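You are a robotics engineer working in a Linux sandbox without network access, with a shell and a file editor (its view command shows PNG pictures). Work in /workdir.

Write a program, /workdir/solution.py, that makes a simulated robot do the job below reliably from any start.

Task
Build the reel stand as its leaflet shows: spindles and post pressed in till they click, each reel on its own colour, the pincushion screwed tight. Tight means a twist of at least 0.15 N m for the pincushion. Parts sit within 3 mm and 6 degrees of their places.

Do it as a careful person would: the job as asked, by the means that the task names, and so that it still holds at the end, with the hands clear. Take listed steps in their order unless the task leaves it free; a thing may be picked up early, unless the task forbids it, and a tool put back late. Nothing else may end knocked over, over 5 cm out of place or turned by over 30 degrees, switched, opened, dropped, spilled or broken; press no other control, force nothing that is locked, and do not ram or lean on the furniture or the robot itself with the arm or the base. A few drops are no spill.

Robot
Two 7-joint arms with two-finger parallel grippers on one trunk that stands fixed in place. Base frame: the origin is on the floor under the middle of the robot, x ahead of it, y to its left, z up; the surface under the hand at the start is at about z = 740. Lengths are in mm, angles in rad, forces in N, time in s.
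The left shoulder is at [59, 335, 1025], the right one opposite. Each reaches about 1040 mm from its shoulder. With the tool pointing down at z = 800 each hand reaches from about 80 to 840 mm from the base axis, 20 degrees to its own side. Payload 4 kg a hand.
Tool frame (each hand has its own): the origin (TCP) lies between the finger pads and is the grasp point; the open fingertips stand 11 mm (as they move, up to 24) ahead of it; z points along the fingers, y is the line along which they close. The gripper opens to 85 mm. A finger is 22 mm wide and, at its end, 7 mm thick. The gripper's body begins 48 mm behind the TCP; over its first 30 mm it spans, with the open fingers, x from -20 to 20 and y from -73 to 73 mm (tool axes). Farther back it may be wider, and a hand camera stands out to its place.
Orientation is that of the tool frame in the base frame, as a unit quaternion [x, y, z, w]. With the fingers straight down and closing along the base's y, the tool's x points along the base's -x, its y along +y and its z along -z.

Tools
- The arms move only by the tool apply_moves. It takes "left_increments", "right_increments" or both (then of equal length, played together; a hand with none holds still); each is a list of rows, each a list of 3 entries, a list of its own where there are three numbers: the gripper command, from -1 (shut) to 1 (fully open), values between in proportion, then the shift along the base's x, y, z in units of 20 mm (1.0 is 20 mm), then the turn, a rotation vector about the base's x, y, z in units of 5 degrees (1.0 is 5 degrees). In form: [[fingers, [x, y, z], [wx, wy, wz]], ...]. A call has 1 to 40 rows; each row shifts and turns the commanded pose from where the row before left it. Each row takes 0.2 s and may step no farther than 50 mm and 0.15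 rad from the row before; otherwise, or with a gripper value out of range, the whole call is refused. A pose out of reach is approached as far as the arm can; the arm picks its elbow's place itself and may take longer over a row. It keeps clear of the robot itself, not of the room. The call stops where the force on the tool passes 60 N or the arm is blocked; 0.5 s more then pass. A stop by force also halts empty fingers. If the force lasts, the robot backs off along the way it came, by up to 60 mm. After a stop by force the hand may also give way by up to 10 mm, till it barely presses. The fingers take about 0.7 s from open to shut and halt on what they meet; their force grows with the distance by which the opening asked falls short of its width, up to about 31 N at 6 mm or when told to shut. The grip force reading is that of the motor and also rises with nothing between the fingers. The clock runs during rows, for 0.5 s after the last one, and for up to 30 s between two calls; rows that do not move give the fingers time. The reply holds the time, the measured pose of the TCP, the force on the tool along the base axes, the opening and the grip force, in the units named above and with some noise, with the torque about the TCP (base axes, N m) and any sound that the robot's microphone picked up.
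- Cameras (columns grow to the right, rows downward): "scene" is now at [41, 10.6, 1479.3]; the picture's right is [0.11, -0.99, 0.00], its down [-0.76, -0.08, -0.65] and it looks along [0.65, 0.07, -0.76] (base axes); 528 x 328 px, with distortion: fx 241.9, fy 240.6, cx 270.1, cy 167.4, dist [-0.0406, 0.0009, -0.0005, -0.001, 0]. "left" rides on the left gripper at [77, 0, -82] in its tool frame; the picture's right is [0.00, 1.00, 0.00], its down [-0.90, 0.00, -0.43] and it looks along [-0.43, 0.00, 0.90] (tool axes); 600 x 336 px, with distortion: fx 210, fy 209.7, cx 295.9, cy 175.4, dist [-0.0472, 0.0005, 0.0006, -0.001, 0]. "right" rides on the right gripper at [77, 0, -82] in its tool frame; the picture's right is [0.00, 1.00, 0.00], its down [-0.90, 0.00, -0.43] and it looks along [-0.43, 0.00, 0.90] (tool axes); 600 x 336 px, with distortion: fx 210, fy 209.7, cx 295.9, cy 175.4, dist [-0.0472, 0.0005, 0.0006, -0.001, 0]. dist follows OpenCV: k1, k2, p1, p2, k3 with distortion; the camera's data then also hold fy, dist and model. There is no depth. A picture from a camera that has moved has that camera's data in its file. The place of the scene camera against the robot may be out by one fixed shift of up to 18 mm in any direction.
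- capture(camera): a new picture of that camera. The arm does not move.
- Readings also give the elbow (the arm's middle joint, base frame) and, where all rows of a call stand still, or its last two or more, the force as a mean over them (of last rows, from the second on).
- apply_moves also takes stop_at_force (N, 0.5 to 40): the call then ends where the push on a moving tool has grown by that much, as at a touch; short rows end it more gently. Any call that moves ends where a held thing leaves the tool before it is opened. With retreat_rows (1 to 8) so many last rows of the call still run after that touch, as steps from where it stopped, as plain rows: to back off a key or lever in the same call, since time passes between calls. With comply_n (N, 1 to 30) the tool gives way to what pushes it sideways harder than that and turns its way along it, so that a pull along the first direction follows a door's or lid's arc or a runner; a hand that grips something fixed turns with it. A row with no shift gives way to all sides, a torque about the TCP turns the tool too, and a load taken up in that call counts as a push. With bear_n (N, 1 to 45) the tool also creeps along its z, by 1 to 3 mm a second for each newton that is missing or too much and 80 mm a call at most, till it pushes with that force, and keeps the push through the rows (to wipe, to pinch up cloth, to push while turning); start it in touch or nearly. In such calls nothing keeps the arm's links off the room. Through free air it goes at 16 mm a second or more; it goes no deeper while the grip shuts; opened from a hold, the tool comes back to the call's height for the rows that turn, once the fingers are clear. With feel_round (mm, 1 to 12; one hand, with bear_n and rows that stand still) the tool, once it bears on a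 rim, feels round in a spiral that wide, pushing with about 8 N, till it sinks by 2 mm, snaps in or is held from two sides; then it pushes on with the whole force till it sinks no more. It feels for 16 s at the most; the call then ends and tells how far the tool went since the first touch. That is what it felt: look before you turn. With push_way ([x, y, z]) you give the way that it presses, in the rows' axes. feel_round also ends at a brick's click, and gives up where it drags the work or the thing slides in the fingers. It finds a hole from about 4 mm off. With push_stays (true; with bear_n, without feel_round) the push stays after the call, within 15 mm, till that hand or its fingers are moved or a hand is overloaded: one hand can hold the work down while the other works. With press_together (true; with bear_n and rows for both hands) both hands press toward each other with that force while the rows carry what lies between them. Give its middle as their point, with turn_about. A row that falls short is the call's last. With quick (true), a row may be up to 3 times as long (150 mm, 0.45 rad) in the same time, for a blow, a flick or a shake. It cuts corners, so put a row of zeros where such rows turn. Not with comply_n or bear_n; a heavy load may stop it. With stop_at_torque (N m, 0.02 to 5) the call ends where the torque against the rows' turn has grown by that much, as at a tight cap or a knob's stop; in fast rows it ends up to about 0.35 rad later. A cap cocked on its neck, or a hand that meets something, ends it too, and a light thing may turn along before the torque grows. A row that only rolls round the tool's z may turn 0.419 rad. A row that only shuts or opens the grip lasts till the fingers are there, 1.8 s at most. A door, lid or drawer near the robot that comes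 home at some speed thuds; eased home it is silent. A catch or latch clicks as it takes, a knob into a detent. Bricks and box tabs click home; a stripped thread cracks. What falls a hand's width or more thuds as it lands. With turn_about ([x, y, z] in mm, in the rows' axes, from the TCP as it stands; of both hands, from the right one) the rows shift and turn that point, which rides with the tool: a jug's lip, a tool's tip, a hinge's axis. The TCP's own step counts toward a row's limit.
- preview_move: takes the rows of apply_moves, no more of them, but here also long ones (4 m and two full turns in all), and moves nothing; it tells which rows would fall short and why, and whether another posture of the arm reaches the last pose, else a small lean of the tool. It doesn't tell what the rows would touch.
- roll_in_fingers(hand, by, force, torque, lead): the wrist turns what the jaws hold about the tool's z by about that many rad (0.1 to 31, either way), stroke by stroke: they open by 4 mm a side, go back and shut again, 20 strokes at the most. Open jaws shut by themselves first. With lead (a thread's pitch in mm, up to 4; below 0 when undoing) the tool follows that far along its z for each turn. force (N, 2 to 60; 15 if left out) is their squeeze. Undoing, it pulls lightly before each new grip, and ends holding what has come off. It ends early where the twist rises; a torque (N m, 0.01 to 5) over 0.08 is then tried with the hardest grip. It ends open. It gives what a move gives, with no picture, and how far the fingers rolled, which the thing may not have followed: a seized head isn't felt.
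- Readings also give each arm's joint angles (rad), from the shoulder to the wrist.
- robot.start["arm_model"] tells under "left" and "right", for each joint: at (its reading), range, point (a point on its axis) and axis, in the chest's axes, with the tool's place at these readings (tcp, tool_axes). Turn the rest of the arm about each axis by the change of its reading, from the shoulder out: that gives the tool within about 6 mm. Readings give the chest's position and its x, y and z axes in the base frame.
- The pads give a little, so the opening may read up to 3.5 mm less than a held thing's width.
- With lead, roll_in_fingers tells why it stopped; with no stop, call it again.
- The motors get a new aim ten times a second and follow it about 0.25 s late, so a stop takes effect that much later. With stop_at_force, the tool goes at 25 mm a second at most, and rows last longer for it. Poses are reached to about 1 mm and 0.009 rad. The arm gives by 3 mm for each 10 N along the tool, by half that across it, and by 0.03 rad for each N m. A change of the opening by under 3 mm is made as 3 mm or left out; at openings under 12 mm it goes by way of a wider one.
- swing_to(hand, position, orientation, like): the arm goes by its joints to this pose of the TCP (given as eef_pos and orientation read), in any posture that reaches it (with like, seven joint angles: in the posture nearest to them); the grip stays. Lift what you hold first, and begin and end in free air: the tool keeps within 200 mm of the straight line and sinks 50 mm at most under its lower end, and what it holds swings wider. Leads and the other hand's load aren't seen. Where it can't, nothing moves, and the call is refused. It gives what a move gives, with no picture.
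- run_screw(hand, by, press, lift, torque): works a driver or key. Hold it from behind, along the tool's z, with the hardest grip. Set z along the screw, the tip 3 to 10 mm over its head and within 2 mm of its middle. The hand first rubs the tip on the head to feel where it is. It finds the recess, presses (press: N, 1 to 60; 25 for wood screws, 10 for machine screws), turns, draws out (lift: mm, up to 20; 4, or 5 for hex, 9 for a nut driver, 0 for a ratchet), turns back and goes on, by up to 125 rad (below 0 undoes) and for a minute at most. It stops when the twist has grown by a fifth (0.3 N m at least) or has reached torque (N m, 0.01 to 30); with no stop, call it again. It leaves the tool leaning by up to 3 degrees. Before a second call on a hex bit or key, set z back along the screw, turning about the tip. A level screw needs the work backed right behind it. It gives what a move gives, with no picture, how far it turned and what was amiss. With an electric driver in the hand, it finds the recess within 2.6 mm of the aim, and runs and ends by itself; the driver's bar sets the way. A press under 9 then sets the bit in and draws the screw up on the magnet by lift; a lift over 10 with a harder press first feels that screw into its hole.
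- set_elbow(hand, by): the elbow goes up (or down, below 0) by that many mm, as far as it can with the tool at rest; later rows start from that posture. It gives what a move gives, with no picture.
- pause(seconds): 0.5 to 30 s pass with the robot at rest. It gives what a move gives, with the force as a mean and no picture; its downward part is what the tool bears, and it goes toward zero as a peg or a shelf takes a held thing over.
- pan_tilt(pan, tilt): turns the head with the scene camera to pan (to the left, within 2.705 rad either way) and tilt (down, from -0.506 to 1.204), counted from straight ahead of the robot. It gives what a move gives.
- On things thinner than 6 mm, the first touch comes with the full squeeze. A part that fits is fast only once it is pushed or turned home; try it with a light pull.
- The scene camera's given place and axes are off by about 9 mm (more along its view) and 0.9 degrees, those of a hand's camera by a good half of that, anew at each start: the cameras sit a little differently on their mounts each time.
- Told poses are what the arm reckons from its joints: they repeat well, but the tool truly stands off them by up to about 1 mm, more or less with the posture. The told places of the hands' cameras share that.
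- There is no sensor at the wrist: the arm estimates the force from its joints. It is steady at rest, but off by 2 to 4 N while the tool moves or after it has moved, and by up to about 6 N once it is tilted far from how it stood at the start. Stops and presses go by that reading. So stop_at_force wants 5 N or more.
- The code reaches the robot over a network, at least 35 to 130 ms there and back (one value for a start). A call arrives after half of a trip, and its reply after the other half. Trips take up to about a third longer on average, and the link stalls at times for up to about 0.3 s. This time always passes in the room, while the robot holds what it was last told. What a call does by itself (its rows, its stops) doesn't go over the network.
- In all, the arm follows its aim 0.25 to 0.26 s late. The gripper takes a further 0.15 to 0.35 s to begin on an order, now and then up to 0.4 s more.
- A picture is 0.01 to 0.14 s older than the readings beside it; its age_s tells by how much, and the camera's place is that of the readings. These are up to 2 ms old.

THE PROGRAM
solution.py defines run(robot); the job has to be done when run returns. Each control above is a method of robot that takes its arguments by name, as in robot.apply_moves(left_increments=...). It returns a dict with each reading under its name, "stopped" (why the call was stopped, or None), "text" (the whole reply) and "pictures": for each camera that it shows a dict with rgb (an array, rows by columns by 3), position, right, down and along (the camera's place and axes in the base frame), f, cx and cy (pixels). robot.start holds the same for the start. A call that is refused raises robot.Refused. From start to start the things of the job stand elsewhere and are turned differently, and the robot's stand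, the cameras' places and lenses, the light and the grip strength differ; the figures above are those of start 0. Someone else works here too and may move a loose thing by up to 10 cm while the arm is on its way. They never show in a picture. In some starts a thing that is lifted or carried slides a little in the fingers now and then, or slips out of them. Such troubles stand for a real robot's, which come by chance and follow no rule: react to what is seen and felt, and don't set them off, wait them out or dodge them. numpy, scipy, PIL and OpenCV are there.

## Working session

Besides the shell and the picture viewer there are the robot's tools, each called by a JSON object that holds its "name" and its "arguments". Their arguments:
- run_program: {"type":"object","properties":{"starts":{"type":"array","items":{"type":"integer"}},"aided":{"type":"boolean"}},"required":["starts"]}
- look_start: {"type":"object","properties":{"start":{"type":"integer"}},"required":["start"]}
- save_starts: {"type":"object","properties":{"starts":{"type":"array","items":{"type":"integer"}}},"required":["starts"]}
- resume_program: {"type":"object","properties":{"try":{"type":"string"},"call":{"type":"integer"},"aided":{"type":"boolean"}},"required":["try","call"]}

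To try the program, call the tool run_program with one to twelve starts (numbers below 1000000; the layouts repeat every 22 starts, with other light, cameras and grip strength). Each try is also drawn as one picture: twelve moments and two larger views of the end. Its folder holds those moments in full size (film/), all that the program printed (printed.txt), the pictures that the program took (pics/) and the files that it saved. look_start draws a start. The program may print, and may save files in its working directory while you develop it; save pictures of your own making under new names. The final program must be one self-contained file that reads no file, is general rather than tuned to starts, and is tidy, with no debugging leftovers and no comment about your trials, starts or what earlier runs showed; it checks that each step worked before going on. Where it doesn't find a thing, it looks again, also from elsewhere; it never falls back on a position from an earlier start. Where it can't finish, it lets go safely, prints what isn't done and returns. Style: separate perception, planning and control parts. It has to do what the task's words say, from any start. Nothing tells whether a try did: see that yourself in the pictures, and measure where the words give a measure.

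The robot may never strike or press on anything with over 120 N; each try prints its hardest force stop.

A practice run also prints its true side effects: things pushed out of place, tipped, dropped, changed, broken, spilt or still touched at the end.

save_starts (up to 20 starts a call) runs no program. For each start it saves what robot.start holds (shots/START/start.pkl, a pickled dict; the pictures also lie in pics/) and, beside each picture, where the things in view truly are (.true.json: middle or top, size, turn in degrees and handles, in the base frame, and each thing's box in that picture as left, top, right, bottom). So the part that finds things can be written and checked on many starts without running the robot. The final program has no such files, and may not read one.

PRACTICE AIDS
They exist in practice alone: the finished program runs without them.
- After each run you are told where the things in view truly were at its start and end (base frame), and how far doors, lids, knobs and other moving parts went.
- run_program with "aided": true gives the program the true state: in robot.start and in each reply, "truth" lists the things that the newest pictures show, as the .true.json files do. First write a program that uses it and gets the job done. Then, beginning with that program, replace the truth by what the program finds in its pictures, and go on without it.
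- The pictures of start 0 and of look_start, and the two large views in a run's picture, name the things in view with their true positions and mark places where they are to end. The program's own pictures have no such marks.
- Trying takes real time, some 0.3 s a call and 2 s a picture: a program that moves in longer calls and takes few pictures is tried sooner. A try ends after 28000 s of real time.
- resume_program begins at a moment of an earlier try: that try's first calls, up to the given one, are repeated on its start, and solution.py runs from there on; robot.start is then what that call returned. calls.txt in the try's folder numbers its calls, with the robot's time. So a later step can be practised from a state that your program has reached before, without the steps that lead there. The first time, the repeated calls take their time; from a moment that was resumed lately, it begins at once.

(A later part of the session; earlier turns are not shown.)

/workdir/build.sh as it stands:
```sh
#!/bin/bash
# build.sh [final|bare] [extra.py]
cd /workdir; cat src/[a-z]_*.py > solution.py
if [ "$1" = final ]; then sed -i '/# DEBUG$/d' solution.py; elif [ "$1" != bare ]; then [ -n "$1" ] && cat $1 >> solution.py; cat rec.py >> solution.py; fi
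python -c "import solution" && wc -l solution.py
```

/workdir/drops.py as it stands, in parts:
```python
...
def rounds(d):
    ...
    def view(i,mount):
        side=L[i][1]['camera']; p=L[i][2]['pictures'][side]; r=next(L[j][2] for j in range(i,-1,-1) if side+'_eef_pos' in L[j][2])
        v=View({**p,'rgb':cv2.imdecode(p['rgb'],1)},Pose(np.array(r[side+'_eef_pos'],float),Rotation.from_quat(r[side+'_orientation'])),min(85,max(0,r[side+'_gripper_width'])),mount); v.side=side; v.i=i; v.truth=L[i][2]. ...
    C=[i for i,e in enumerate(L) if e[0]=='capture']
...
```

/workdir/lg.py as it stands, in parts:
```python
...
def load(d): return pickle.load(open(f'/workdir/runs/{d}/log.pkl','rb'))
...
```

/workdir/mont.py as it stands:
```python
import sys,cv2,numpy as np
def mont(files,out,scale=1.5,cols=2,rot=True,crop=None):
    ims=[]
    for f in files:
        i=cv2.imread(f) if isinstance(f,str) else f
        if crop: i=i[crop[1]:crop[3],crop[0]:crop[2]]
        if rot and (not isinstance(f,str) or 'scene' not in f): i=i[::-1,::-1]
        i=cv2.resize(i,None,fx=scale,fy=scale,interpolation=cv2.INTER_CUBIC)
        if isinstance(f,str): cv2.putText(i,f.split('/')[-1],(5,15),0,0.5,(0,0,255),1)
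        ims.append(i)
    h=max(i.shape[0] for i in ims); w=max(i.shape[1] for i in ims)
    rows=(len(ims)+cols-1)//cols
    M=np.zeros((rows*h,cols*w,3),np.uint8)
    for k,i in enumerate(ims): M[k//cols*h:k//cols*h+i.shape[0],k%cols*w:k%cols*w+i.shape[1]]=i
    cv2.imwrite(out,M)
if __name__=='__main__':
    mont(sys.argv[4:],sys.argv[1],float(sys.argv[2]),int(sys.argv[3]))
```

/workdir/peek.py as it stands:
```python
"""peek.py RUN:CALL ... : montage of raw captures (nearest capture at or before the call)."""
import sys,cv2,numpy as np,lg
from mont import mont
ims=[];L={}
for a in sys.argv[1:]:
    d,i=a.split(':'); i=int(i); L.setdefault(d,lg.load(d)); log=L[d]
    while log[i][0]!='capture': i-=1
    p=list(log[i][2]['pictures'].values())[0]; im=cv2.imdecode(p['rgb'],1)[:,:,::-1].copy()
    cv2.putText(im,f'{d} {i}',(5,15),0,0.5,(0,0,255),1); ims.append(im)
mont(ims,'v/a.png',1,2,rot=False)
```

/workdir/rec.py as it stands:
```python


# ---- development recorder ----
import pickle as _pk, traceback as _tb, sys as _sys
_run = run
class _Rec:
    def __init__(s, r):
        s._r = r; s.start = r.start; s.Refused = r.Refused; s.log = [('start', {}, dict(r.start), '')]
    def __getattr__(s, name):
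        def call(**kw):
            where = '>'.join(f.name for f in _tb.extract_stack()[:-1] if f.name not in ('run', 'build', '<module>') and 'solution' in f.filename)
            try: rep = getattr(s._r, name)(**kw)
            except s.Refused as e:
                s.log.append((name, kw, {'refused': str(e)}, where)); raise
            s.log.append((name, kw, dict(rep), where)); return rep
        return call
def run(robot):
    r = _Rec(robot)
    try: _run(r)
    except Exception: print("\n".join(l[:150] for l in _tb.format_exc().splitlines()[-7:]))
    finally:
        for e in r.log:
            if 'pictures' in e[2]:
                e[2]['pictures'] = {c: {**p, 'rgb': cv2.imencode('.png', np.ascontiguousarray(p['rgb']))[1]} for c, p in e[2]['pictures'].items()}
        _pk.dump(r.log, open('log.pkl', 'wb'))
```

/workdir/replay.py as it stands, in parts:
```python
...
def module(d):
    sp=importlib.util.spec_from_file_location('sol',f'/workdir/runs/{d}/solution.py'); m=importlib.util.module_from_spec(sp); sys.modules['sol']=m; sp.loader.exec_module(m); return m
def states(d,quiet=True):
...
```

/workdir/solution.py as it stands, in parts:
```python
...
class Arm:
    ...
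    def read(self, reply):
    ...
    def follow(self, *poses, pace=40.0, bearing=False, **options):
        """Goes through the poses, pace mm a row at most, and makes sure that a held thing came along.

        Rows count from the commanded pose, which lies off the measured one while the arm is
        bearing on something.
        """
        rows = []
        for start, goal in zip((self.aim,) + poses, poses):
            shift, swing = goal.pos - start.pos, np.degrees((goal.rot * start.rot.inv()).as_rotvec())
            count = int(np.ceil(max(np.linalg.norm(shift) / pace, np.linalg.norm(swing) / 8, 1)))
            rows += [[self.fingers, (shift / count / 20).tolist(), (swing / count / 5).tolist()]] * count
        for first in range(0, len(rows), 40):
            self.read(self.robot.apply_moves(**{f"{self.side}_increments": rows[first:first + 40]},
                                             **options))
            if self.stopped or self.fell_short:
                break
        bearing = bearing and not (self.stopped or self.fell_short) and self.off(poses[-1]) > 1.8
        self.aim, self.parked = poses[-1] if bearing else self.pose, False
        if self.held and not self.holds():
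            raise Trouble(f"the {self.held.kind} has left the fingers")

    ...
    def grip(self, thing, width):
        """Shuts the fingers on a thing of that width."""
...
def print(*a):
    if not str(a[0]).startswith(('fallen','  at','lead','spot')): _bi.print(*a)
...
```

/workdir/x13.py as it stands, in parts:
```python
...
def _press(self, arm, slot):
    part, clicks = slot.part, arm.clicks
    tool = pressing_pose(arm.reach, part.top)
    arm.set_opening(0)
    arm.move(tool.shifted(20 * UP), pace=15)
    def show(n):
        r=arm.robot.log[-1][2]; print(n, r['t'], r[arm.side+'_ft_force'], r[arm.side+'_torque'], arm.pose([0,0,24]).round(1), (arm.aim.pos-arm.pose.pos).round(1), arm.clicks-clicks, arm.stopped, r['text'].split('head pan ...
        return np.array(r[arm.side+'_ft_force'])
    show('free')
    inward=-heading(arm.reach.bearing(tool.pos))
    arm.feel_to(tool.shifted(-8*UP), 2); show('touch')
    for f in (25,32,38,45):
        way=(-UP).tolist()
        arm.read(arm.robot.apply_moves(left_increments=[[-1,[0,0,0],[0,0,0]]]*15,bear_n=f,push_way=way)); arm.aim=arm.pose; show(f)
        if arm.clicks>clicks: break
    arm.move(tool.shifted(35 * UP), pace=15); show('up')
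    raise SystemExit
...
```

{"name": "run_program", "arguments": {"starts": [0,5,9,13]}}

```text
start 0: the program ran to its end; ended at 410 s after 199 calls; force stops 0; side effects: none; picture: runs/059_start0/film.png
truly, at the start (base frame, mm): reel stand base middle [714.0, 2.0, 758.0], turned -97.0 degrees; red cotton reel middle [730.0, 418.0, 763.0], turned 61.0 degrees; orange cotton reel middle [625.0, 213.0, 763.0], turned -164.0 degrees; yellow cotton reel middle [786.0, 221.0, 763.0], turned 83.0 degrees; green cotton reel middle [592.0, 404.0, 763.0], turned 150.0 degrees; blue cotton reel middle [544.0, 16.0, 763.0], turned -12.0 degrees; purple cotton reel middle [546.0, 228.0, 763.0], turned 125.0 degrees; bobbin disc middle [666.0, -214.0, 752.0], turned 122.0 degrees; bobbin middle [673.0, -348.0, 746.0], turned -139.0 degrees; bobbin middle [546.0, -139.0, 746.0], turned 64.0 degrees; bobbin middle [784.0, -243.0, 746.0], turned -34.0 degrees; bobbin middle [554.0, -372.0, 746.0], turned -103.0 degrees; spindle middle [578.0, 307.0, 783.0], turned -83.0 degrees; spindle middle [618.0, 312.0, 783.0], turned -83.0 degrees; spindle middle [658.0, 316.0, 783.0], turned -83.0 degrees; spindle middle [698.0, 321.0, 783.0], turned -83.0 degrees
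truly, at the end (base frame, mm): reel stand base middle [714.0, 2.0, 758.0], turned -97.0 degrees; red cotton reel middle [730.0, 418.0, 763.0], turned 61.0 degrees; orange cotton reel middle [625.0, 213.0, 763.0], turned -164.0 degrees; yellow cotton reel middle [786.0, 221.0, 763.0], turned 83.0 degrees; green cotton reel middle [592.0, 404.0, 763.0], turned 150.0 degrees; blue cotton reel middle [544.0, 16.0, 763.0], turned -12.0 degrees; purple cotton reel middle [546.0, 228.0, 763.0], turned 125.0 degrees; bobbin disc middle [666.0, -214.0, 752.0], turned 122.0 degrees; bobbin middle [673.0, -348.0, 746.0], turned -139.0 degrees; bobbin middle [546.0, -139.0, 746.0], turned 64.0 degrees; bobbin middle [784.0, -243.0, 746.0], turned -34.0 degrees; bobbin middle [613.0, -387.0, 746.0], turned 116.0 degrees; spindle middle [578.0, 307.0, 783.0], turned -83.0 degrees; spindle middle [618.0, 312.0, 783.0], turned -83.0 degrees; spindle middle [658.0, 316.0, 783.0], turned -83.0 degrees; spindle middle [698.0, 321.0, 783.0], turned -83.0 degrees
42 set down bobbin (0, 0) 1.0
LAID 44 [ 613. -386.  750.]
  found 4 [('bobbin', array([ 613., -385.,  750.]))]
73 inspect bobbin [ 613. -386.  750.] 0.62
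73 right bobbin [ 613. -386.  750.] right 0.1 lean -24 21 to [ 613. -386.  740.] 0
91 set down bobbin (0, 0) 2.3
  found 4 []
126 set down bobbin (0, 0) -0.5
LAID 128 [ 568. -281.  750.]
  found 4 [('bobbin', array([ 570., -280.,  750.]))]
158 inspect bobbin [ 568. -281.  750.] 0.71
158 right bobbin [ 568. -281.  750.] right 0.1 lean -24 21 to [ 613. -386.  740.] 0
176 set down bobbin (0, 0) 2.2
  found 4 []

start 5: the program ran to its end; ended at 419 s after 209 calls; force stops 0; side effects: none; picture: runs/059_start5/film.png
truly, at the start (base frame, mm): reel stand base middle [719.0, 14.0, 758.0], turned -83.0 degrees; red cotton reel middle [799.0, 191.0, 763.0], turned -80.0 degrees; orange cotton reel middle [601.0, 186.0, 763.0], turned 78.0 degrees; yellow cotton reel middle [672.0, 413.0, 763.0], turned -45.0 degrees; green cotton reel middle [555.0, -25.0, 763.0], turned -15.0 degrees; blue cotton reel middle [600.0, 412.0, 763.0], turned 20.0 degrees; purple cotton reel middle [716.0, 248.0, 763.0], turned 149.0 degrees; bobbin disc middle [660.0, -200.0, 752.0], turned -117.0 degrees; bobbin middle [645.0, -305.0, 746.0], turned 32.0 degrees; bobbin middle [549.0, -332.0, 746.0], turned 81.0 degrees; bobbin middle [663.0, -354.0, 746.0], turned 103.0 degrees; bobbin middle [712.0, -314.0, 746.0], turned -144.0 degrees; spindle middle [595.0, 350.0, 783.0], turned -90.0 degrees; spindle middle [635.0, 350.0, 783.0], turned -90.0 degrees; spindle middle [675.0, 350.0, 783.0], turned -90.0 degrees; spindle middle [715.0, 350.0, 783.0], turned -90.0 degrees
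truly, at the end (base frame, mm): reel stand base middle [719.0, 14.0, 758.0], turned -83.0 degrees; red cotton reel middle [799.0, 191.0, 763.0], turned -80.0 degrees; orange cotton reel middle [601.0, 186.0, 763.0], turned 78.0 degrees; yellow cotton reel middle [672.0, 413.0, 763.0], turned -45.0 degrees; green cotton reel middle [555.0, -25.0, 763.0], turned -15.0 degrees; blue cotton reel middle [600.0, 412.0, 763.0], turned 20.0 degrees; purple cotton reel middle [716.0, 248.0, 763.0], turned 149.0 degrees; bobbin disc middle [660.0, -200.0, 752.0], turned -117.0 degrees; bobbin middle [628.0, -311.0, 746.0], turned -39.0 degrees; bobbin middle [549.0, -332.0, 746.0], turned 81.0 degrees; bobbin middle [613.0, -387.0, 746.0], turned 49.0 degrees; bobbin middle [712.0, -314.0, 746.0], turned -144.0 degrees; spindle middle [595.0, 350.0, 783.0], turned -90.0 degrees; spindle middle [635.0, 350.0, 783.0], turned -90.0 degrees; spindle middle [675.0, 350.0, 783.0], turned -90.0 degrees; spindle middle [715.0, 350.0, 783.0], turned -90.0 degrees
41 set down bobbin (0, 0) -0.6
LAID 43 [ 613. -386.  750.]
  found 4 [('bobbin', array([ 611., -387.,  750.]))]
69 inspect bobbin [ 612. -386.  750.] 0.79
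69 right bobbin [ 612. -386.  750.] right 0.1 lean -24 21 to [ 613. -386.  740.] 0
87 set down bobbin (0, 0) -1.7
  found 4 []
125 set down bobbin (0, 0) 0.3
LAID 127 [ 628. -311.  750.]
  found 4 [('bobbin', array([ 628., -309.,  750.]))]
169 inspect bobbin [ 628. -311.  750.] 0.7
169 right bobbin [ 628. -311.  750.] right 0.1 lean -24 21 to [ 628. -311.  740.] 0
189 set down bobbin (0, 0) 1.4
  found 4 []

start 9: the program ran to its end; ended at 415 s after 196 calls; force stops 0; side effects: none; picture: runs/059_start9/film.png
truly, at the start (base frame, mm): reel stand base middle [694.0, 39.0, 758.0], turned 175.0 degrees; red cotton reel middle [610.0, 202.0, 763.0], turned -173.0 degrees; orange cotton reel middle [570.0, 411.0, 763.0], turned -29.0 degrees; yellow cotton reel middle [608.0, 268.0, 763.0], turned -124.0 degrees; green cotton reel middle [732.0, 434.0, 763.0], turned -151.0 degrees; blue cotton reel middle [660.0, 408.0, 763.0], turned -169.0 degrees; purple cotton reel middle [740.0, 241.0, 763.0], turned -19.0 degrees; bobbin disc middle [597.0, -234.0, 752.0], turned -165.0 degrees; bobbin middle [517.0, -18.0, 746.0], turned 59.0 degrees; bobbin middle [702.0, -286.0, 746.0], turned 104.0 degrees; bobbin middle [648.0, -134.0, 746.0], turned -100.0 degrees; bobbin middle [718.0, -351.0, 746.0], turned 80.0 degrees; spindle middle [604.0, 340.0, 783.0], turned -91.0 degrees; spindle middle [644.0, 339.0, 783.0], turned -91.0 degrees; spindle middle [684.0, 338.0, 783.0], turned -91.0 degrees; spindle middle [724.0, 337.0, 783.0], turned -91.0 degrees
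truly, at the end (base frame, mm): reel stand base middle [694.0, 39.0, 758.0], turned 175.0 degrees; red cotton reel middle [610.0, 202.0, 763.0], turned -173.0 degrees; orange cotton reel middle [570.0, 411.0, 763.0], turned -29.0 degrees; yellow cotton reel middle [608.0, 268.0, 763.0], turned -124.0 degrees; green cotton reel middle [732.0, 434.0, 763.0], turned -151.0 degrees; blue cotton reel middle [660.0, 408.0, 763.0], turned -169.0 degrees; purple cotton reel middle [740.0, 241.0, 763.0], turned -19.0 degrees; bobbin disc middle [597.0, -234.0, 752.0], turned -165.0 degrees; bobbin middle [517.0, -18.0, 746.0], turned 59.0 degrees; bobbin middle [719.0, -342.0, 746.0], turned 60.0 degrees; bobbin middle [648.0, -134.0, 746.0], turned -100.0 degrees; bobbin middle [630.0, -357.0, 746.0], turned 61.0 degrees; spindle middle [604.0, 340.0, 783.0], turned -91.0 degrees; spindle middle [644.0, 339.0, 783.0], turned -91.0 degrees; spindle middle [684.0, 338.0, 783.0], turned -91.0 degrees; spindle middle [724.0, 337.0, 783.0], turned -91.0 degrees
39 set down bobbin (0, 0) -1.7
LAID 41 [ 733. -326.  750.]
  found 4 [('bobbin', array([ 734., -325.,  750.]))]
70 inspect bobbin [ 737. -325.  750.] 0.67
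70 right bobbin [ 737. -325.  750.] right 0.1 lean -24 21 to [ 628. -356.  740.] 0
88 set down bobbin (0, 0) 0.1
  found 4 []
127 set down bobbin (0, 0) -0.2
LAID 129 [ 568. -386.  750.]
  found 4 [('bobbin', array([ 571., -383.,  750.]))]
158 inspect bobbin [ 570. -383.  750.] 0.83
158 right bobbin [ 570. -383.  750.] right 0.1 lean -24 21 to [ 718. -341.  740.] 0
175 set down bobbin (0, 0) -1.2
  found 4 []

start 13: the program ran to its end; ended at 401 s after 201 calls; force stops 0; side effects: none; picture: runs/059_start13/film.png
truly, at the start (base frame, mm): reel stand base middle [701.0, 84.0, 758.0], turned -89.0 degrees; red cotton reel middle [587.0, 291.0, 763.0], turned -6.0 degrees; orange cotton reel middle [582.0, -88.0, 763.0], turned -25.0 degrees; yellow cotton reel middle [734.0, 307.0, 763.0], turned -62.0 degrees; green cotton reel middle [709.0, 231.0, 763.0], turned -176.0 degrees; blue cotton reel middle [666.0, 291.0, 763.0], turned -110.0 degrees; purple cotton reel middle [803.0, 242.0, 763.0], turned -113.0 degrees; bobbin disc middle [606.0, -228.0, 752.0], turned -69.0 degrees; bobbin middle [678.0, -106.0, 746.0], turned -44.0 degrees; bobbin middle [576.0, -325.0, 746.0], turned -164.0 degrees; bobbin middle [692.0, -54.0, 746.0], turned 94.0 degrees; bobbin middle [766.0, -186.0, 746.0], turned -154.0 degrees; spindle middle [557.0, 444.0, 783.0], turned -97.0 degrees; spindle middle [597.0, 439.0, 783.0], turned -97.0 degrees; spindle middle [636.0, 435.0, 783.0], turned -97.0 degrees; spindle middle [676.0, 430.0, 783.0], turned -97.0 degrees
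truly, at the end (base frame, mm): reel stand base middle [701.0, 84.0, 758.0], turned -89.0 degrees; red cotton reel middle [587.0, 291.0, 763.0], turned -6.0 degrees; orange cotton reel middle [582.0, -88.0, 763.0], turned -25.0 degrees; yellow cotton reel middle [734.0, 307.0, 763.0], turned -62.0 degrees; green cotton reel middle [709.0, 231.0, 763.0], turned -176.0 degrees; blue cotton reel middle [666.0, 291.0, 763.0], turned -110.0 degrees; purple cotton reel middle [803.0, 242.0, 763.0], turned -113.0 degrees; bobbin disc middle [606.0, -228.0, 752.0], turned -69.0 degrees; bobbin middle [678.0, -106.0, 746.0], turned -45.0 degrees; bobbin middle [576.0, -325.0, 746.0], turned -164.0 degrees; bobbin middle [692.0, -54.0, 746.0], turned 94.0 degrees; bobbin middle [658.0, -337.0, 746.0], turned -175.0 degrees; spindle middle [557.0, 444.0, 783.0], turned -97.0 degrees; spindle middle [597.0, 439.0, 783.0], turned -97.0 degrees; spindle middle [636.0, 435.0, 783.0], turned -97.0 degrees; spindle middle [676.0, 430.0, 783.0], turned -97.0 degrees
44 set down bobbin (0, 0) -0.7
LAID 46 [ 673. -338.  750.]
  found 4 [('bobbin', array([ 675., -335.,  750.]))]
74 inspect bobbin [ 675. -336.  750.] 0.66
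74 right bobbin [ 675. -336.  750.] right 0.1 lean -24 21 to [ 673. -338.  740.] 0
93 set down bobbin (0, 0) 1.5
  found 4 []
132 set down bobbin (0, 0) -0.1
LAID 134 [568.  -8. 750.]
  found 4 [('bobbin', array([570.,  -7., 750.]))]
162 inspect bobbin [568.  -9. 750.] 0.81
162 right bobbin [568.  -9. 750.] right 0.1 lean -24 21 to [ 658. -338.  740.] 0
179 set down bobbin (0, 0) 2.0
  found 4 []
```

```bash
cd /workdir; ./build.sh x15.py
```

```text
2273 solution.py
```

{"name": "run_program", "arguments": {"starts": [5512,5514,5515,5517,5519,5522,5523,5524]}}

```text
start 5512: the program ran to its end; ended at 1276 s after 852 calls; force stops 0; side effects: none; picture: runs/060_start5512/film.png
truly, at the start (base frame, mm): reel stand base middle [713.0, -68.0, 758.0], turned -95.0 degrees; red cotton reel middle [637.0, 88.0, 763.0], turned -99.0 degrees; orange cotton reel middle [559.0, 4.0, 763.0], turned 135.0 degrees; yellow cotton reel middle [763.0, 370.0, 763.0], turned 58.0 degrees; green cotton reel middle [622.0, 236.0, 763.0], turned 60.0 degrees; blue cotton reel middle [593.0, 169.0, 763.0], turned -29.0 degrees; purple cotton reel middle [738.0, 115.0, 763.0], turned -14.0 degrees; bobbin disc middle [679.0, -274.0, 752.0], turned -22.0 degrees; bobbin middle [550.0, -266.0, 746.0], turned 107.0 degrees; bobbin middle [683.0, -417.0, 746.0], turned 122.0 degrees; bobbin middle [816.0, -327.0, 746.0], turned -160.0 degrees; bobbin middle [569.0, -351.0, 746.0], turned -55.0 degrees; spindle middle [595.0, 300.0, 783.0], turned -90.0 degrees; spindle middle [635.0, 300.0, 783.0], turned -90.0 degrees; spindle middle [675.0, 300.0, 783.0], turned -90.0 degrees; spindle middle [715.0, 300.0, 783.0], turned -90.0 degrees
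truly, at the end (base frame, mm): reel stand base middle [717.0, -71.0, 758.0], turned -96.0 degrees; red cotton reel middle [654.0, -25.0, 785.0], turned -107.0 degrees; orange cotton reel middle [725.0, 6.0, 785.0], turned 141.0 degrees; yellow cotton reel middle [788.0, -39.0, 785.0], turned 28.0 degrees; green cotton reel middle [780.0, -117.0, 785.0], turned -66.0 degrees; blue cotton reel middle [710.0, -148.0, 785.0], turned -49.0 degrees; purple cotton reel middle [646.0, -103.0, 785.0], turned -33.0 degrees; bobbin disc middle [718.0, -71.0, 869.0], turned 84.0 degrees; bobbin middle [755.0, -75.0, 871.0], turned 113.0 degrees; bobbin middle [714.0, -108.0, 871.0], turned 177.0 degrees; bobbin middle [680.0, -67.0, 871.0], turned -154.0 degrees; bobbin middle [722.0, -33.0, 871.0], turned 12.0 degrees; spindle middle [789.0, -39.0, 786.0], turned -114.0 degrees; spindle middle [781.0, -117.0, 786.0], turned -119.0 degrees; spindle middle [726.0, 7.0, 786.0], turned -113.0 degrees; spindle middle [709.0, -148.0, 786.0], turned -124.0 degrees
doubt reel [ 1.3 -2.7  0. ] 0.29
doubt reel [ 1.1 -0.7  0. ] 0.26
Looking again: the reel isn't on its seat
212 inspect reel [676.  -7. 779.] 0.57
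212 right reel [676.  -7. 779.] right 7.1 lean -24 36 to [ 730. -362.  740.] 0
236 set down reel (0, 0) -0.0
doubt disc [ 2.1 -3.   0. ] 0.11
doubt disc [ 2.3 -0.8  0. ] 0.1
doubt disc [2.9 3.7 0. ] 0.16
Looking again: the disc isn't on its seat
Looking again: no disc stands in sight
Looking again: STAGED bobbin 508

start 5514: the program ran to its end; ended at 984 s after 631 calls; force stops 0; side effects: none; picture: runs/060_start5514/film.png
truly, at the start (base frame, mm): reel stand base middle [684.0, 26.0, 758.0], turned 174.0 degrees; red cotton reel middle [580.0, 187.0, 763.0], turned 131.0 degrees; orange cotton reel middle [712.0, 198.0, 763.0], turned -77.0 degrees; yellow cotton reel middle [718.0, 286.0, 763.0], turned 56.0 degrees; green cotton reel middle [655.0, 199.0, 763.0], turned -174.0 degrees; blue cotton reel middle [733.0, 409.0, 763.0], turned 7.0 degrees; purple cotton reel middle [628.0, 285.0, 763.0], turned -92.0 degrees; bobbin disc middle [634.0, -254.0, 752.0], turned 94.0 degrees; bobbin middle [838.0, -311.0, 746.0], turned 162.0 degrees; bobbin middle [839.0, -398.0, 746.0], turned 96.0 degrees; bobbin middle [647.0, -407.0, 746.0], turned 86.0 degrees; bobbin middle [597.0, -162.0, 746.0], turned 92.0 degrees; spindle middle [595.0, 350.0, 783.0], turned -90.0 degrees; spindle middle [635.0, 350.0, 783.0], turned -90.0 degrees; spindle middle [675.0, 350.0, 783.0], turned -90.0 degrees; spindle middle [715.0, 350.0, 783.0], turned -90.0 degrees
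truly, at the end (base frame, mm): reel stand base middle [684.0, 26.0, 758.0], turned 174.0 degrees; red cotton reel middle [731.0, 89.0, 785.0], turned 127.0 degrees; orange cotton reel middle [762.0, 17.0, 785.0], turned -89.0 degrees; yellow cotton reel middle [716.0, -46.0, 785.0], turned 19.0 degrees; green cotton reel middle [639.0, -37.0, 785.0], turned -66.0 degrees; blue cotton reel middle [607.0, 34.0, 785.0], turned -88.0 degrees; purple cotton reel middle [652.0, 97.0, 785.0], turned -102.0 degrees; bobbin disc middle [684.0, 26.0, 869.0], turned 85.0 degrees; bobbin middle [687.0, 63.0, 871.0], turned -135.0 degrees; bobbin middle [646.0, 29.0, 871.0], turned 125.0 degrees; bobbin middle [681.0, -12.0, 871.0], turned 137.0 degrees; bobbin middle [722.0, 22.0, 871.0], turned 87.0 degrees; spindle middle [762.0, 17.0, 786.0], turned -116.0 degrees; spindle middle [730.0, 88.0, 786.0], turned -111.0 degrees; spindle middle [716.0, -46.0, 786.0], turned -122.0 degrees; spindle middle [653.0, 97.0, 786.0], turned -112.0 degrees
doubt reel [0.4 0.1 0. ] 0.22
doubt reel [-0.6 -2.   0. ] 0.19
doubt reel [ 1.8 -1.2  0. ] 0.2
Looking again: the reel isn't on its seat
265 inspect reel [727.  47. 778.] 0.76
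265 right reel [727.  47. 778.] left 14.0 lean -24 36 to [628. 259. 740.] 0
282 set down reel (0, 0) -2.0
Looking again: the reel isn't where it was
Looking again: STAGED bobbin 419
Looking again: STAGED cushion 502
Looking again: no cushion stands in sight
Looking again: no cushion stands in sight
Looking again: no cushion stands in sight
Looking again: no cushion stands in sight
Stopped: the cushion couldn't be fitted. Not done: 1 x cushion

start 5515: the program ran to its end; ended at 1082 s after 673 calls; force stops 0; side effects: none; picture: runs/060_start5515/film.png
truly, at the start (base frame, mm): reel stand base middle [687.0, -16.0, 758.0], turned -94.0 degrees; red cotton reel middle [776.0, 260.0, 763.0], turned -171.0 degrees; orange cotton reel middle [521.0, 17.0, 763.0], turned 59.0 degrees; yellow cotton reel middle [591.0, 404.0, 763.0], turned -141.0 degrees; green cotton reel middle [597.0, 160.0, 763.0], turned 26.0 degrees; blue cotton reel middle [728.0, 199.0, 763.0], turned 4.0 degrees; purple cotton reel middle [793.0, 187.0, 763.0], turned -115.0 degrees; bobbin disc middle [677.0, -224.0, 752.0], turned -163.0 degrees; bobbin middle [795.0, -335.0, 746.0], turned 9.0 degrees; bobbin middle [720.0, -339.0, 746.0], turned -70.0 degrees; bobbin middle [644.0, -353.0, 746.0], turned 2.0 degrees; bobbin middle [711.0, -392.0, 746.0], turned 94.0 degrees; spindle middle [577.0, 321.0, 783.0], turned -90.0 degrees; spindle middle [617.0, 320.0, 783.0], turned -90.0 degrees; spindle middle [657.0, 320.0, 783.0], turned -90.0 degrees; spindle middle [697.0, 320.0, 783.0], turned -90.0 degrees
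truly, at the end (base frame, mm): reel stand base middle [686.0, -15.0, 758.0], turned -94.0 degrees; red cotton reel middle [622.0, 28.0, 785.0], turned 31.0 degrees; orange cotton reel middle [692.0, 62.0, 785.0], turned 71.0 degrees; yellow cotton reel middle [757.0, 19.0, 785.0], turned -175.0 degrees; green cotton reel middle [751.0, -58.0, 785.0], turned 15.0 degrees; blue cotton reel middle [681.0, -93.0, 785.0], turned -18.0 degrees; purple cotton reel middle [617.0, -50.0, 785.0], turned -140.0 degrees; bobbin disc middle [686.0, -15.0, 869.0], turned 176.0 degrees; bobbin middle [689.0, 23.0, 871.0], turned 70.0 degrees; bobbin middle [684.0, -52.0, 871.0], turned -19.0 degrees; bobbin middle [725.0, -17.0, 871.0], turned 19.0 degrees; bobbin middle [817.0, -80.0, 751.0], turned -172.0 degrees; spindle middle [756.0, 19.0, 786.0], turned -113.0 degrees; spindle middle [751.0, -58.0, 786.0], turned -118.0 degrees; spindle middle [692.0, 63.0, 786.0], turned -112.0 degrees; spindle middle [681.0, -93.0, 786.0], turned -124.0 degrees
doubt reel [0.  0.4 0. ] 0.22
doubt reel [ 1.  -1.3  0. ] 0.3
doubt reel [ 4. -0.  0.] 0.25
Looking again: the reel isn't on its seat
260 inspect reel [729. 179. 758.] 0.82
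260 right reel [729. 179. 758.] left 8.5 lean 0 36 to [588. 220. 758.] 90
273 set down reel (0, 0) -0.0
275 right reel [568. 232. 758.] left 0.1 lean -24 36 to [628. 232. 740.] 0
293 set down reel (0, 0) -0.1
Looking again: STAGED bobbin 407
433 inspect bobbin [ 841. -146.  750.] 0.64
433 right bobbin [ 841. -146.  750.] right 25.2 lean -54 21 to [ 568. -338.  740.] 0
451 set down bobbin (0, 0) 1.4
Looking again: the bobbin isn't where it was
Looking again: STAGED bobbin 506
534 inspect bobbin [816. -77. 750.] 0.67
561 inspect bobbin [814. -79. 750.] 0.65
Looking again: no bobbin stands in sight
588 inspect bobbin [817. -77. 750.] 0.75
Looking again: no bobbin stands in sight
617 inspect bobbin [817. -77. 750.] 0.69
Looking again: no bobbin stands in sight
644 inspect bobbin [816. -77. 750.] 0.74
Looking again: no bobbin stands in sight
672 inspect bobbin [817. -78. 750.] 0.67
Looking again: no bobbin stands in sight
Stopped: the bobbin couldn't be fitted. Not done: 1 x bobbin, 1 x cushion

start 5517: the program ran to its end; ended at 698 s after 481 calls; force stops 0; side effects: none; picture: runs/060_start5517/film.png
truly, at the start (base frame, mm): reel stand base middle [689.0, -23.0, 758.0], turned 172.0 degrees; red cotton reel middle [608.0, 175.0, 763.0], turned -52.0 degrees; orange cotton reel middle [778.0, 236.0, 763.0], turned 77.0 degrees; yellow cotton reel middle [530.0, 191.0, 763.0], turned 97.0 degrees; green cotton reel middle [743.0, 420.0, 763.0], turned -174.0 degrees; blue cotton reel middle [643.0, 289.0, 763.0], turned -9.0 degrees; purple cotton reel middle [708.0, 159.0, 763.0], turned -152.0 degrees; bobbin disc middle [567.0, -249.0, 752.0], turned 127.0 degrees; bobbin middle [803.0, -299.0, 746.0], turned 120.0 degrees; bobbin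 middle [724.0, -360.0, 746.0], turned 89.0 degrees; bobbin middle [688.0, -268.0, 746.0], turned 82.0 degrees; bobbin middle [748.0, -291.0, 746.0], turned -161.0 degrees; spindle middle [602.0, 362.0, 783.0], turned -89.0 degrees; spindle middle [642.0, 362.0, 783.0], turned -89.0 degrees; spindle middle [682.0, 363.0, 783.0], turned -89.0 degrees; spindle middle [722.0, 363.0, 783.0], turned -89.0 degrees
truly, at the end (base frame, mm): reel stand base middle [689.0, -23.0, 758.0], turned 172.0 degrees; red cotton reel middle [738.0, 39.0, 785.0], turned -59.0 degrees; orange cotton reel middle [767.0, -34.0, 785.0], turned 51.0 degrees; yellow cotton reel middle [720.0, -95.0, 785.0], turned 80.0 degrees; green cotton reel middle [642.0, -86.0, 785.0], turned 99.0 degrees; blue cotton reel middle [612.0, -12.0, 785.0], turned -40.0 degrees; purple cotton reel middle [660.0, 49.0, 785.0], turned 34.0 degrees; bobbin disc middle [659.0, -64.0, 809.0], turned 155.0 degrees; bobbin middle [803.0, -299.0, 746.0], turned 120.0 degrees; bobbin middle [724.0, -360.0, 746.0], turned 89.0 degrees; bobbin middle [688.0, -268.0, 746.0], turned 82.0 degrees; bobbin middle [748.0, -291.0, 746.0], turned -161.0 degrees; spindle middle [767.0, -33.0, 786.0], turned -120.0 degrees; spindle middle [737.0, 39.0, 786.0], turned -115.0 degrees; spindle middle [719.0, -95.0, 786.0], turned -136.0 degrees; spindle middle [660.0, 49.0, 786.0], turned -117.0 degrees
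doubt reel [-0.1  0.1  0. ] 0.28
doubt reel [ 0.8 -1.1  0. ] 0.25
doubt reel [1.9 0.4 0. ] 0.25
Looking again: the reel isn't on its seat
Looking again: STAGED disc 348
Looking again: no disc stands in sight
Looking again: no disc stands in sight
Looking again: no disc stands in sight
Looking again: no disc stands in sight
Stopped: the disc couldn't be fitted. Not done: 1 x disc, 4 x bobbin, 1 x cushion

start 5519: the program ran to its end; ended at 544 s after 344 calls; force stops 0; side effects: rs reel purple on the floor; picture: runs/060_start5519/film.png
truly, at the start (base frame, mm): reel stand base middle [729.0, -118.0, 758.0], turned -93.0 degrees; red cotton reel middle [579.0, 318.0, 763.0], turned -129.0 degrees; orange cotton reel middle [602.0, 74.0, 763.0], turned -4.0 degrees; yellow cotton reel middle [697.0, 28.0, 763.0], turned -174.0 degrees; green cotton reel middle [699.0, 136.0, 763.0], turned -86.0 degrees; blue cotton reel middle [784.0, 311.0, 763.0], turned -58.0 degrees; purple cotton reel middle [571.0, -65.0, 763.0], turned -81.0 degrees; bobbin disc middle [568.0, -377.0, 752.0], turned 111.0 degrees; bobbin middle [746.0, -260.0, 746.0], turned -179.0 degrees; bobbin middle [554.0, -281.0, 746.0], turned 10.0 degrees; bobbin middle [668.0, -272.0, 746.0], turned -12.0 degrees; bobbin middle [791.0, -354.0, 746.0], turned -112.0 degrees; spindle middle [573.0, 243.0, 783.0], turned -88.0 degrees; spindle middle [613.0, 244.0, 783.0], turned -88.0 degrees; spindle middle [653.0, 246.0, 783.0], turned -88.0 degrees; spindle middle [693.0, 247.0, 783.0], turned -88.0 degrees
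truly, at the end (base frame, mm): reel stand base middle [730.0, -119.0, 758.0], turned -93.0 degrees; red cotton reel middle [665.0, -76.0, 785.0], turned -162.0 degrees; orange cotton reel middle [735.0, -41.0, 785.0], turned -8.0 degrees; yellow cotton reel middle [800.0, -84.0, 785.0], turned 175.0 degrees; green cotton reel middle [795.0, -162.0, 785.0], turned -110.0 degrees; blue cotton reel middle [726.0, -197.0, 785.0], turned -138.0 degrees; purple cotton reel middle [130.0, -234.0, 28.0], turned -74.0 degrees; bobbin disc middle [568.0, -377.0, 752.0], turned 111.0 degrees; bobbin middle [746.0, -260.0, 746.0], turned -179.0 degrees; bobbin middle [554.0, -281.0, 746.0], turned 10.0 degrees; bobbin middle [668.0, -272.0, 746.0], turned -12.0 degrees; bobbin middle [791.0, -354.0, 746.0], turned -112.0 degrees; spindle middle [799.0, -84.0, 786.0], turned -108.0 degrees; spindle middle [795.0, -162.0, 786.0], turned -112.0 degrees; spindle middle [734.0, -41.0, 786.0], turned -109.0 degrees; spindle middle [725.0, -197.0, 786.0], turned -118.0 degrees
doubt reel [5.4 3.8 0. ] 0.68
doubt reel [1.2 0.8 0. ] 0.17
doubt reel [1.5 1.2 0. ] 0.25
Looking again: the reel isn't on its seat
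Looking again: no reel stands in sight
Looking again: no reel stands in sight
Looking again: no reel stands in sight
Looking again: no reel stands in sight
Stopped: the reel couldn't be fitted. Not done: 1 x reel, 1 x post, 1 x disc, 4 x bobbin, 1 x cushion

start 5522: the program ran to its end; ended at 557 s after 309 calls; force stops 0; side effects: none; picture: runs/060_start5522/film.png
truly, at the start (base frame, mm): reel stand base middle [714.0, 2.0, 758.0], turned -97.0 degrees; red cotton reel middle [730.0, 418.0, 763.0], turned 61.0 degrees; orange cotton reel middle [625.0, 213.0, 763.0], turned -164.0 degrees; yellow cotton reel middle [786.0, 221.0, 763.0], turned 83.0 degrees; green cotton reel middle [592.0, 404.0, 763.0], turned 150.0 degrees; blue cotton reel middle [544.0, 16.0, 763.0], turned -12.0 degrees; purple cotton reel middle [546.0, 228.0, 763.0], turned 125.0 degrees; bobbin disc middle [666.0, -214.0, 752.0], turned 122.0 degrees; bobbin middle [673.0, -348.0, 746.0], turned -139.0 degrees; bobbin middle [546.0, -139.0, 746.0], turned 64.0 degrees; bobbin middle [784.0, -243.0, 746.0], turned -34.0 degrees; bobbin middle [554.0, -372.0, 746.0], turned -103.0 degrees; spindle middle [578.0, 307.0, 783.0], turned -83.0 degrees; spindle middle [618.0, 312.0, 783.0], turned -83.0 degrees; spindle middle [658.0, 316.0, 783.0], turned -83.0 degrees; spindle middle [698.0, 321.0, 783.0], turned -83.0 degrees
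truly, at the end (base frame, mm): reel stand base middle [713.0, 2.0, 758.0], turned -97.0 degrees; red cotton reel middle [730.0, 418.0, 763.0], turned 61.0 degrees; orange cotton reel middle [625.0, 213.0, 763.0], turned -164.0 degrees; yellow cotton reel middle [786.0, 32.0, 785.0], turned 69.0 degrees; green cotton reel middle [780.0, 69.0, 780.0], turned -68.0 degrees; blue cotton reel middle [544.0, 16.0, 763.0], turned -12.0 degrees; purple cotton reel middle [546.0, 228.0, 763.0], turned 125.0 degrees; bobbin disc middle [666.0, -214.0, 752.0], turned 122.0 degrees; bobbin middle [673.0, -348.0, 746.0], turned -139.0 degrees; bobbin middle [546.0, -139.0, 746.0], turned 64.0 degrees; bobbin middle [784.0, -243.0, 746.0], turned -34.0 degrees; bobbin middle [554.0, -372.0, 746.0], turned -103.0 degrees; spindle middle [785.0, 32.0, 786.0], turned -103.0 degrees; spindle middle [775.0, -45.0, 786.0], turned -108.0 degrees; spindle middle [723.0, 80.0, 786.0], turned -101.0 degrees; spindle middle [703.0, -75.0, 786.0], turned -113.0 degrees
doubt reel [6.3 1.1 0. ] 0.8
doubt reel [ 2.3 -3.   0. ] 0.25
doubt reel [3.4 0.  0. ] 0.31
Looking again: the reel isn't on its seat
Looking again: no reel stands in sight
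Looking again: no reel stands in sight
Looking again: no reel stands in sight
296 inspect reel [780.  68. 780.] 0.76
296 right reel [780.  68. 780.] left 36.4 lean -30 46.0 to [582. 124. 758.] 90
Looking again: the fingers met something beside the reel
Stopped: the reel couldn't be fitted. Not done: 5 x reel, 1 x post, 1 x disc, 4 x bobbin, 1 x cushion

start 5523: the program ran to its end; ended at 833 s after 520 calls; force stops 0; side effects: none; picture: runs/060_start5523/film.png
truly, at the start (base frame, mm): reel stand base middle [700.0, 0.0, 758.0], turned -90.0 degrees; red cotton reel middle [659.0, 290.0, 763.0], turned 42.0 degrees; orange cotton reel middle [757.0, 171.0, 763.0], turned 98.0 degrees; yellow cotton reel middle [572.0, 290.0, 763.0], turned -67.0 degrees; green cotton reel middle [556.0, 76.0, 763.0], turned -171.0 degrees; blue cotton reel middle [727.0, 267.0, 763.0], turned -147.0 degrees; purple cotton reel middle [589.0, 212.0, 763.0], turned -155.0 degrees; bobbin disc middle [618.0, -287.0, 752.0], turned 83.0 degrees; bobbin middle [692.0, -382.0, 746.0], turned 41.0 degrees; bobbin middle [659.0, -167.0, 746.0], turned 75.0 degrees; bobbin middle [763.0, -205.0, 746.0], turned -56.0 degrees; bobbin middle [552.0, -134.0, 746.0], turned 122.0 degrees; spindle middle [595.0, 391.0, 783.0], turned -88.0 degrees; spindle middle [635.0, 392.0, 783.0], turned -88.0 degrees; spindle middle [675.0, 393.0, 783.0], turned -88.0 degrees; spindle middle [715.0, 395.0, 783.0], turned -88.0 degrees
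truly, at the end (base frame, mm): reel stand base middle [702.0, 0.0, 758.0], turned -91.0 degrees; red cotton reel middle [635.0, 39.0, 785.0], turned 33.0 degrees; orange cotton reel middle [703.0, 78.0, 785.0], turned 89.0 degrees; yellow cotton reel middle [770.0, 38.0, 785.0], turned -85.0 degrees; green cotton reel middle [769.0, -40.0, 785.0], turned -172.0 degrees; blue cotton reel middle [702.0, -79.0, 785.0], turned -174.0 degrees; purple cotton reel middle [635.0, -39.0, 785.0], turned -163.0 degrees; bobbin disc middle [653.0, -183.0, 762.0], turned 74.0 degrees; bobbin middle [692.0, -382.0, 746.0], turned 41.0 degrees; bobbin middle [763.0, -205.0, 746.0], turned -56.0 degrees; bobbin middle [552.0, -134.0, 746.0], turned 122.0 degrees; spindle middle [770.0, 38.0, 786.0], turned -119.0 degrees; spindle middle [769.0, -40.0, 786.0], turned -122.0 degrees; spindle middle [703.0, 78.0, 786.0], turned -118.0 degrees; spindle middle [701.0, -78.0, 786.0], turned -126.0 degrees; spindle middle [635.0, 39.0, 786.0], turned -124.0 degrees
doubt reel [-3.3 -0.2  0. ] 0.29
doubt reel [ 0.9 -2.6  0. ] 0.31
doubt reel [1.1 0.4 0. ] 0.2
Looking again: the reel isn't on its seat
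283 inspect reel [674. 194. 758.] 0.84
283 right reel [674. 194. 758.] left 0.1 lean -24 36 to [733. 244. 740.] 0
303 set down reel (0, 0) -0.1
Looking again: STAGED disc 372
Looking again: the disc isn't where it was
Looking again: the disc isn't where it was
Looking again: the disc isn't where it was
Looking again: the disc isn't where it was
Stopped: the disc couldn't be fitted. Not done: 1 x disc, 4 x bobbin, 1 x cushion

start 5524: the program ran to its end; ended at 459 s after 273 calls; force stops 0; side effects: none; picture: runs/060_start5524/film.png
truly, at the start (base frame, mm): reel stand base middle [704.0, -73.0, 758.0], turned 94.0 degrees; red cotton reel middle [755.0, 160.0, 763.0], turned -174.0 degrees; orange cotton reel middle [586.0, 85.0, 763.0], turned -59.0 degrees; yellow cotton reel middle [686.0, 125.0, 763.0], turned -143.0 degrees; green cotton reel middle [549.0, -13.0, 763.0], turned 75.0 degrees; blue cotton reel middle [582.0, 163.0, 763.0], turned -117.0 degrees; purple cotton reel middle [793.0, 78.0, 763.0], turned 3.0 degrees; bobbin disc middle [592.0, -278.0, 752.0], turned -97.0 degrees; bobbin middle [562.0, -388.0, 746.0], turned 145.0 degrees; bobbin middle [736.0, -247.0, 746.0], turned -102.0 degrees; bobbin middle [787.0, -391.0, 746.0], turned 44.0 degrees; bobbin middle [808.0, -266.0, 746.0], turned -175.0 degrees; spindle middle [557.0, 278.0, 783.0], turned -97.0 degrees; spindle middle [596.0, 272.0, 783.0], turned -97.0 degrees; spindle middle [636.0, 267.0, 783.0], turned -97.0 degrees; spindle middle [676.0, 262.0, 783.0], turned -97.0 degrees
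truly, at the end (base frame, mm): reel stand base middle [704.0, -72.0, 758.0], turned 95.0 degrees; red cotton reel middle [845.0, 70.0, 760.0], turned 76.0 degrees; orange cotton reel middle [586.0, 85.0, 763.0], turned -59.0 degrees; yellow cotton reel middle [686.0, 125.0, 763.0], turned -143.0 degrees; green cotton reel middle [549.0, -13.0, 763.0], turned 75.0 degrees; blue cotton reel middle [582.0, 163.0, 763.0], turned -117.0 degrees; purple cotton reel middle [793.0, 78.0, 763.0], turned 3.0 degrees; bobbin disc middle [592.0, -278.0, 752.0], turned -97.0 degrees; bobbin middle [562.0, -388.0, 746.0], turned 145.0 degrees; bobbin middle [736.0, -247.0, 746.0], turned -102.0 degrees; bobbin middle [787.0, -391.0, 746.0], turned 44.0 degrees; bobbin middle [808.0, -266.0, 746.0], turned -175.0 degrees; spindle middle [775.0, -105.0, 786.0], turned -123.0 degrees; spindle middle [768.0, -27.0, 786.0], turned -119.0 degrees; spindle middle [711.0, -150.0, 786.0], turned -134.0 degrees; spindle middle [698.0, 6.0, 786.0], turned -118.0 degrees
doubt reel [ 0.4 -0.3  0. ] 0.14
doubt reel [ 0.2 -1.   0. ] 0.16
Looking again: the reel isn't on its seat
192 inspect reel [845.  69. 758.] 0.75
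Looking again: no reel stands in sight
217 inspect reel [844.  69. 758.] 0.77
Looking again: no reel stands in sight
245 inspect reel [844.  69. 758.] 0.77
Looking again: no reel stands in sight
272 inspect reel [845.  69. 758.] 0.69
Looking again: no reel stands in sight
Stopped: the reel couldn't be fitted. Not done: 6 x reel, 1 x post, 1 x disc, 4 x bobbin, 1 x cushion
```

```bash
cd /workdir; cat drops.py | head -30; cat > t72.py <<'E'
import glob,os,lg,numpy as np,re
for f in sorted(glob.glob('runs/0[2-6]*/log.pkl')):
    d=f.split('/')[1]
    pr=open(f'runs/{d}/printed.txt').read(); src=open(f'runs/{d}/solution.py').read()
    if 'left the fingers' not in pr and 'doubt' not in pr: continue
    staged='STAGED' in src
    L=lg.load(d); grip=None
    for i,(n,kw,r,w) in enumerate(L):
        if 'refused' in r or n=='start': continue
        side='left' if ('left_increments' in kw or kw.get('hand')=='left') else 'right'
        if '>grip>' in w and n=='apply_moves': grip=(r['t'],np.array(r[side+'_eef_pos']),r[side+'_gripper_width'])
        if r.get('stopped') and 'left the tool' in r['stopped'] and grip and not any(row[0]>-1 for row in kw.get(side+'_increments',[])):
            p=np.array(r[side+'_eef_pos'])
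            print(d,i,'S' if staged else ' ','w',round(grip[2]),'dt',round(r['t']-grip[0],1),'xy',round(np.hypot(*(p-grip[1])[:2])),'dz',round(p[2]-grip[1][2]),p.round(),w.replace('>follow','').replace('>_dropping','')[-38:],'FAIL' if 'Stopped' in pr else '')
E
python t72.py
```

```text
from dev import *
import lg
def rounds(d):
    """calibrated views of each look-round of a staged-drop run, with the true lying things"""
    f=f'/workdir/runs/{d}/rounds.pkl'
    L=lg.load(d)
    def view(i,mount):
        side=L[i][1]['camera']; p=L[i][2]['pictures'][side]; r=next(L[j][2] for j in range(i,-1,-1) if side+'_eef_pos' in L[j][2])
        v=View({**p,'rgb':cv2.imdecode(p['rgb'],1)},Pose(np.array(r[side+'_eef_pos'],float),Rotation.from_quat(r[side+'_orientation'])),min(85,max(0,r[side+'_gripper_width'])),mount); v.side=side; v.i=i; v.truth=L[i][2].get('truth',[]); return v
    C=[i for i,e in enumerate(L) if e[0]=='capture']
    if not os.path.exists(f):
        m={}; allv=[]
        for side in('right','left'):
            vs=[view(i,np.zeros(6)) for i in C if 'survey' in L[i][3] and L[i][1]['camera']==side]
            m[side],base,err=calibrate(vs,spot_base(vs)); allv+=vs
        base=align_with_tenon(allv,base); t=find_table(allv,base)
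        pickle.dump((m,base.pos,base.yaw,(t.low,t.high,t.back),ring_hues(allv,base)),open(f,'wb'))
    m,bp,by,t,hues=pickle.load(open(f,'rb'))
    S=[i for i in C if 'sweep' in L[i][3] and 'survey' not in L[i][3]]
    R=[[view(i,m[L[i][1]['camera']]) for i in S[k:k+6]] for k in range(0,len(S),6)]
    first=[view(i,m[L[i][1]['camera']]) for i in C if 'survey' in L[i][3]]
    return first,R,Thing('base',upright(bp,by)),Table(*t)
def truth(vs):
    out={}
    for v in vs:
        for t in v.truth:
            if not any(n==t['name'] and np.linalg.norm(np.subtract(o['centre'],t['centre']))<6 for (n,_),o in out.items()): out[t['name'],len(out)]=t
    return list(out.values())
import os
024_start10 36   w 8 dt 4.5 xy 323 dz 99 [670.  31. 897.] fill>put>start_on_seat>aim>travel>move FAIL
035_start25 73   w 8 dt 5.2 xy 420 dz 99 [695. -70. 898.] t>insert>start_on_seat>aim>travel>move FAIL
035_start28 153   w 36 dt 2.5 xy 0 dz 107 [757. 304. 886.] ert>start_on_seat>aim>travel>rise>move 
039_start42 283   w 28 dt 2.6 xy 1 dz 144 [ 711. -271.  920.] ert>start_on_seat>aim>travel>rise>move 
040_start751 75   w 8 dt 5.3 xy 420 dz 100 [695. -70. 898.] t>insert>start_on_seat>aim>travel>move 
042_start2201 231   w 36 dt 2.7 xy 0 dz 152 [724. 267. 930.] ert>start_on_seat>aim>travel>rise>move 
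042_start2204 114   w 8 dt 4.0 xy 186 dz 100 [699. 109. 899.] t>insert>start_on_seat>aim>travel>move 
044_start3313 146   w 35 dt 2.8 xy 0 dz 151 [707. 231. 930.] ert>start_on_seat>aim>travel>rise>move 
044_start3313 246   w 35 dt 5.0 xy 279 dz 152 [701.  14. 930.] t>insert>start_on_seat>aim>travel>move 
044_start3313 293   w 35 dt 3.9 xy 120 dz 108 [630.  20. 887.] t>insert>start_on_seat>aim>travel>move 
044_start3313 472   w 21 dt 2.9 xy 1 dz 174 [ 669. -108.  943.] ert>start_on_seat>aim>travel>rise>move 
044_start3314 91   w 8 dt 3.0 xy 0 dz 100 [713. 351. 898.] ert>start_on_seat>aim>travel>rise>move 
044_start3315 56   w 8 dt 2.3 xy 1 dz 100 [614. 321. 899.] ert>start_on_seat>aim>travel>rise>move 
044_start3315 297   w 28 dt 2.4 xy 1 dz 106 [ 818. -202.  929.] ert>start_on_seat>aim>travel>rise>move 
044_start3320 154   w 36 dt 2.0 xy 1 dz 77 [565.  63. 856.] ert>start_on_seat>aim>travel>rise>move 
045_start3320 345   w 21 dt 4.8 xy 309 dz 172 [686. -35. 940.] t>insert>start_on_seat>aim>travel>move 
045_start4400 54   w 8 dt 5.9 xy 376 dz 100 [757. -36. 898.] t>insert>start_on_seat>aim>travel>move FAIL
045_start4401 112   w 8 dt 5.3 xy 446 dz 101 [617. -29. 900.] t>insert>start_on_seat>aim>travel>move FAIL
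048_start23 406 S w 8 dt 2.5 xy 1 dz 104 [683. 177. 869.] and_up>right>set_down>travel>rise>move 
048_start23 444 S w 8 dt 9.1 xy 37 dz 36 [659. 192. 801.] ll>stand_up>right>set_down>travel>move 
049_start23 141 S w 8 dt 5.4 xy 360 dz 147 [731.  45. 946.] t>insert>start_on_seat>aim>travel>move 
057_start5501 77   w 8 dt 5.4 xy 434 dz 100 [683. -40. 898.] t>insert>start_on_seat>aim>travel>move 
057_start5510 120   w 8 dt 5.7 xy 465 dz 101 [560. -78. 900.] t>insert>start_on_seat>aim>travel>move FAIL
058_start5520 466 S w 28 dt 4.1 xy 191 dz 107 [691. 131. 929.] t>insert>start_on_seat>aim>travel>move FAIL
058_start5520 505 S w 28 dt 11.5 xy 112 dz 334 [ 756.  272. 1102.] l>stand_up>right>set_down>travel>swing FAIL
```

```bash
cd /workdir; python - <<'E'
import lg
for d,a in (('060_start5514',502),('060_start5522',160),('060_start5524',150)):
    L=lg.load(d); print(d,[i for i in range(a,len(L)) if L[i][0]=='capture' and ('sweep' in L[i][3] or 'inspect' in L[i][3])][:16])
E
python peek.py 060_start5514:510 060_start5514:520 060_start5522:292 060_start5524:190
```

```text
060_start5514 [505, 507, 510, 513, 515, 517, 519, 521, 523, 527, 529, 532, 534, 536, 538, 542]
060_start5522 [179, 182, 184, 187, 190, 193, 195, 198, 200, 204, 206, 208, 210, 213, 215, 218]
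060_start5524 [166, 169, 171, 176, 179, 182, 186, 189, 191, 195, 197, 200, 203, 205, 207, 211]
```

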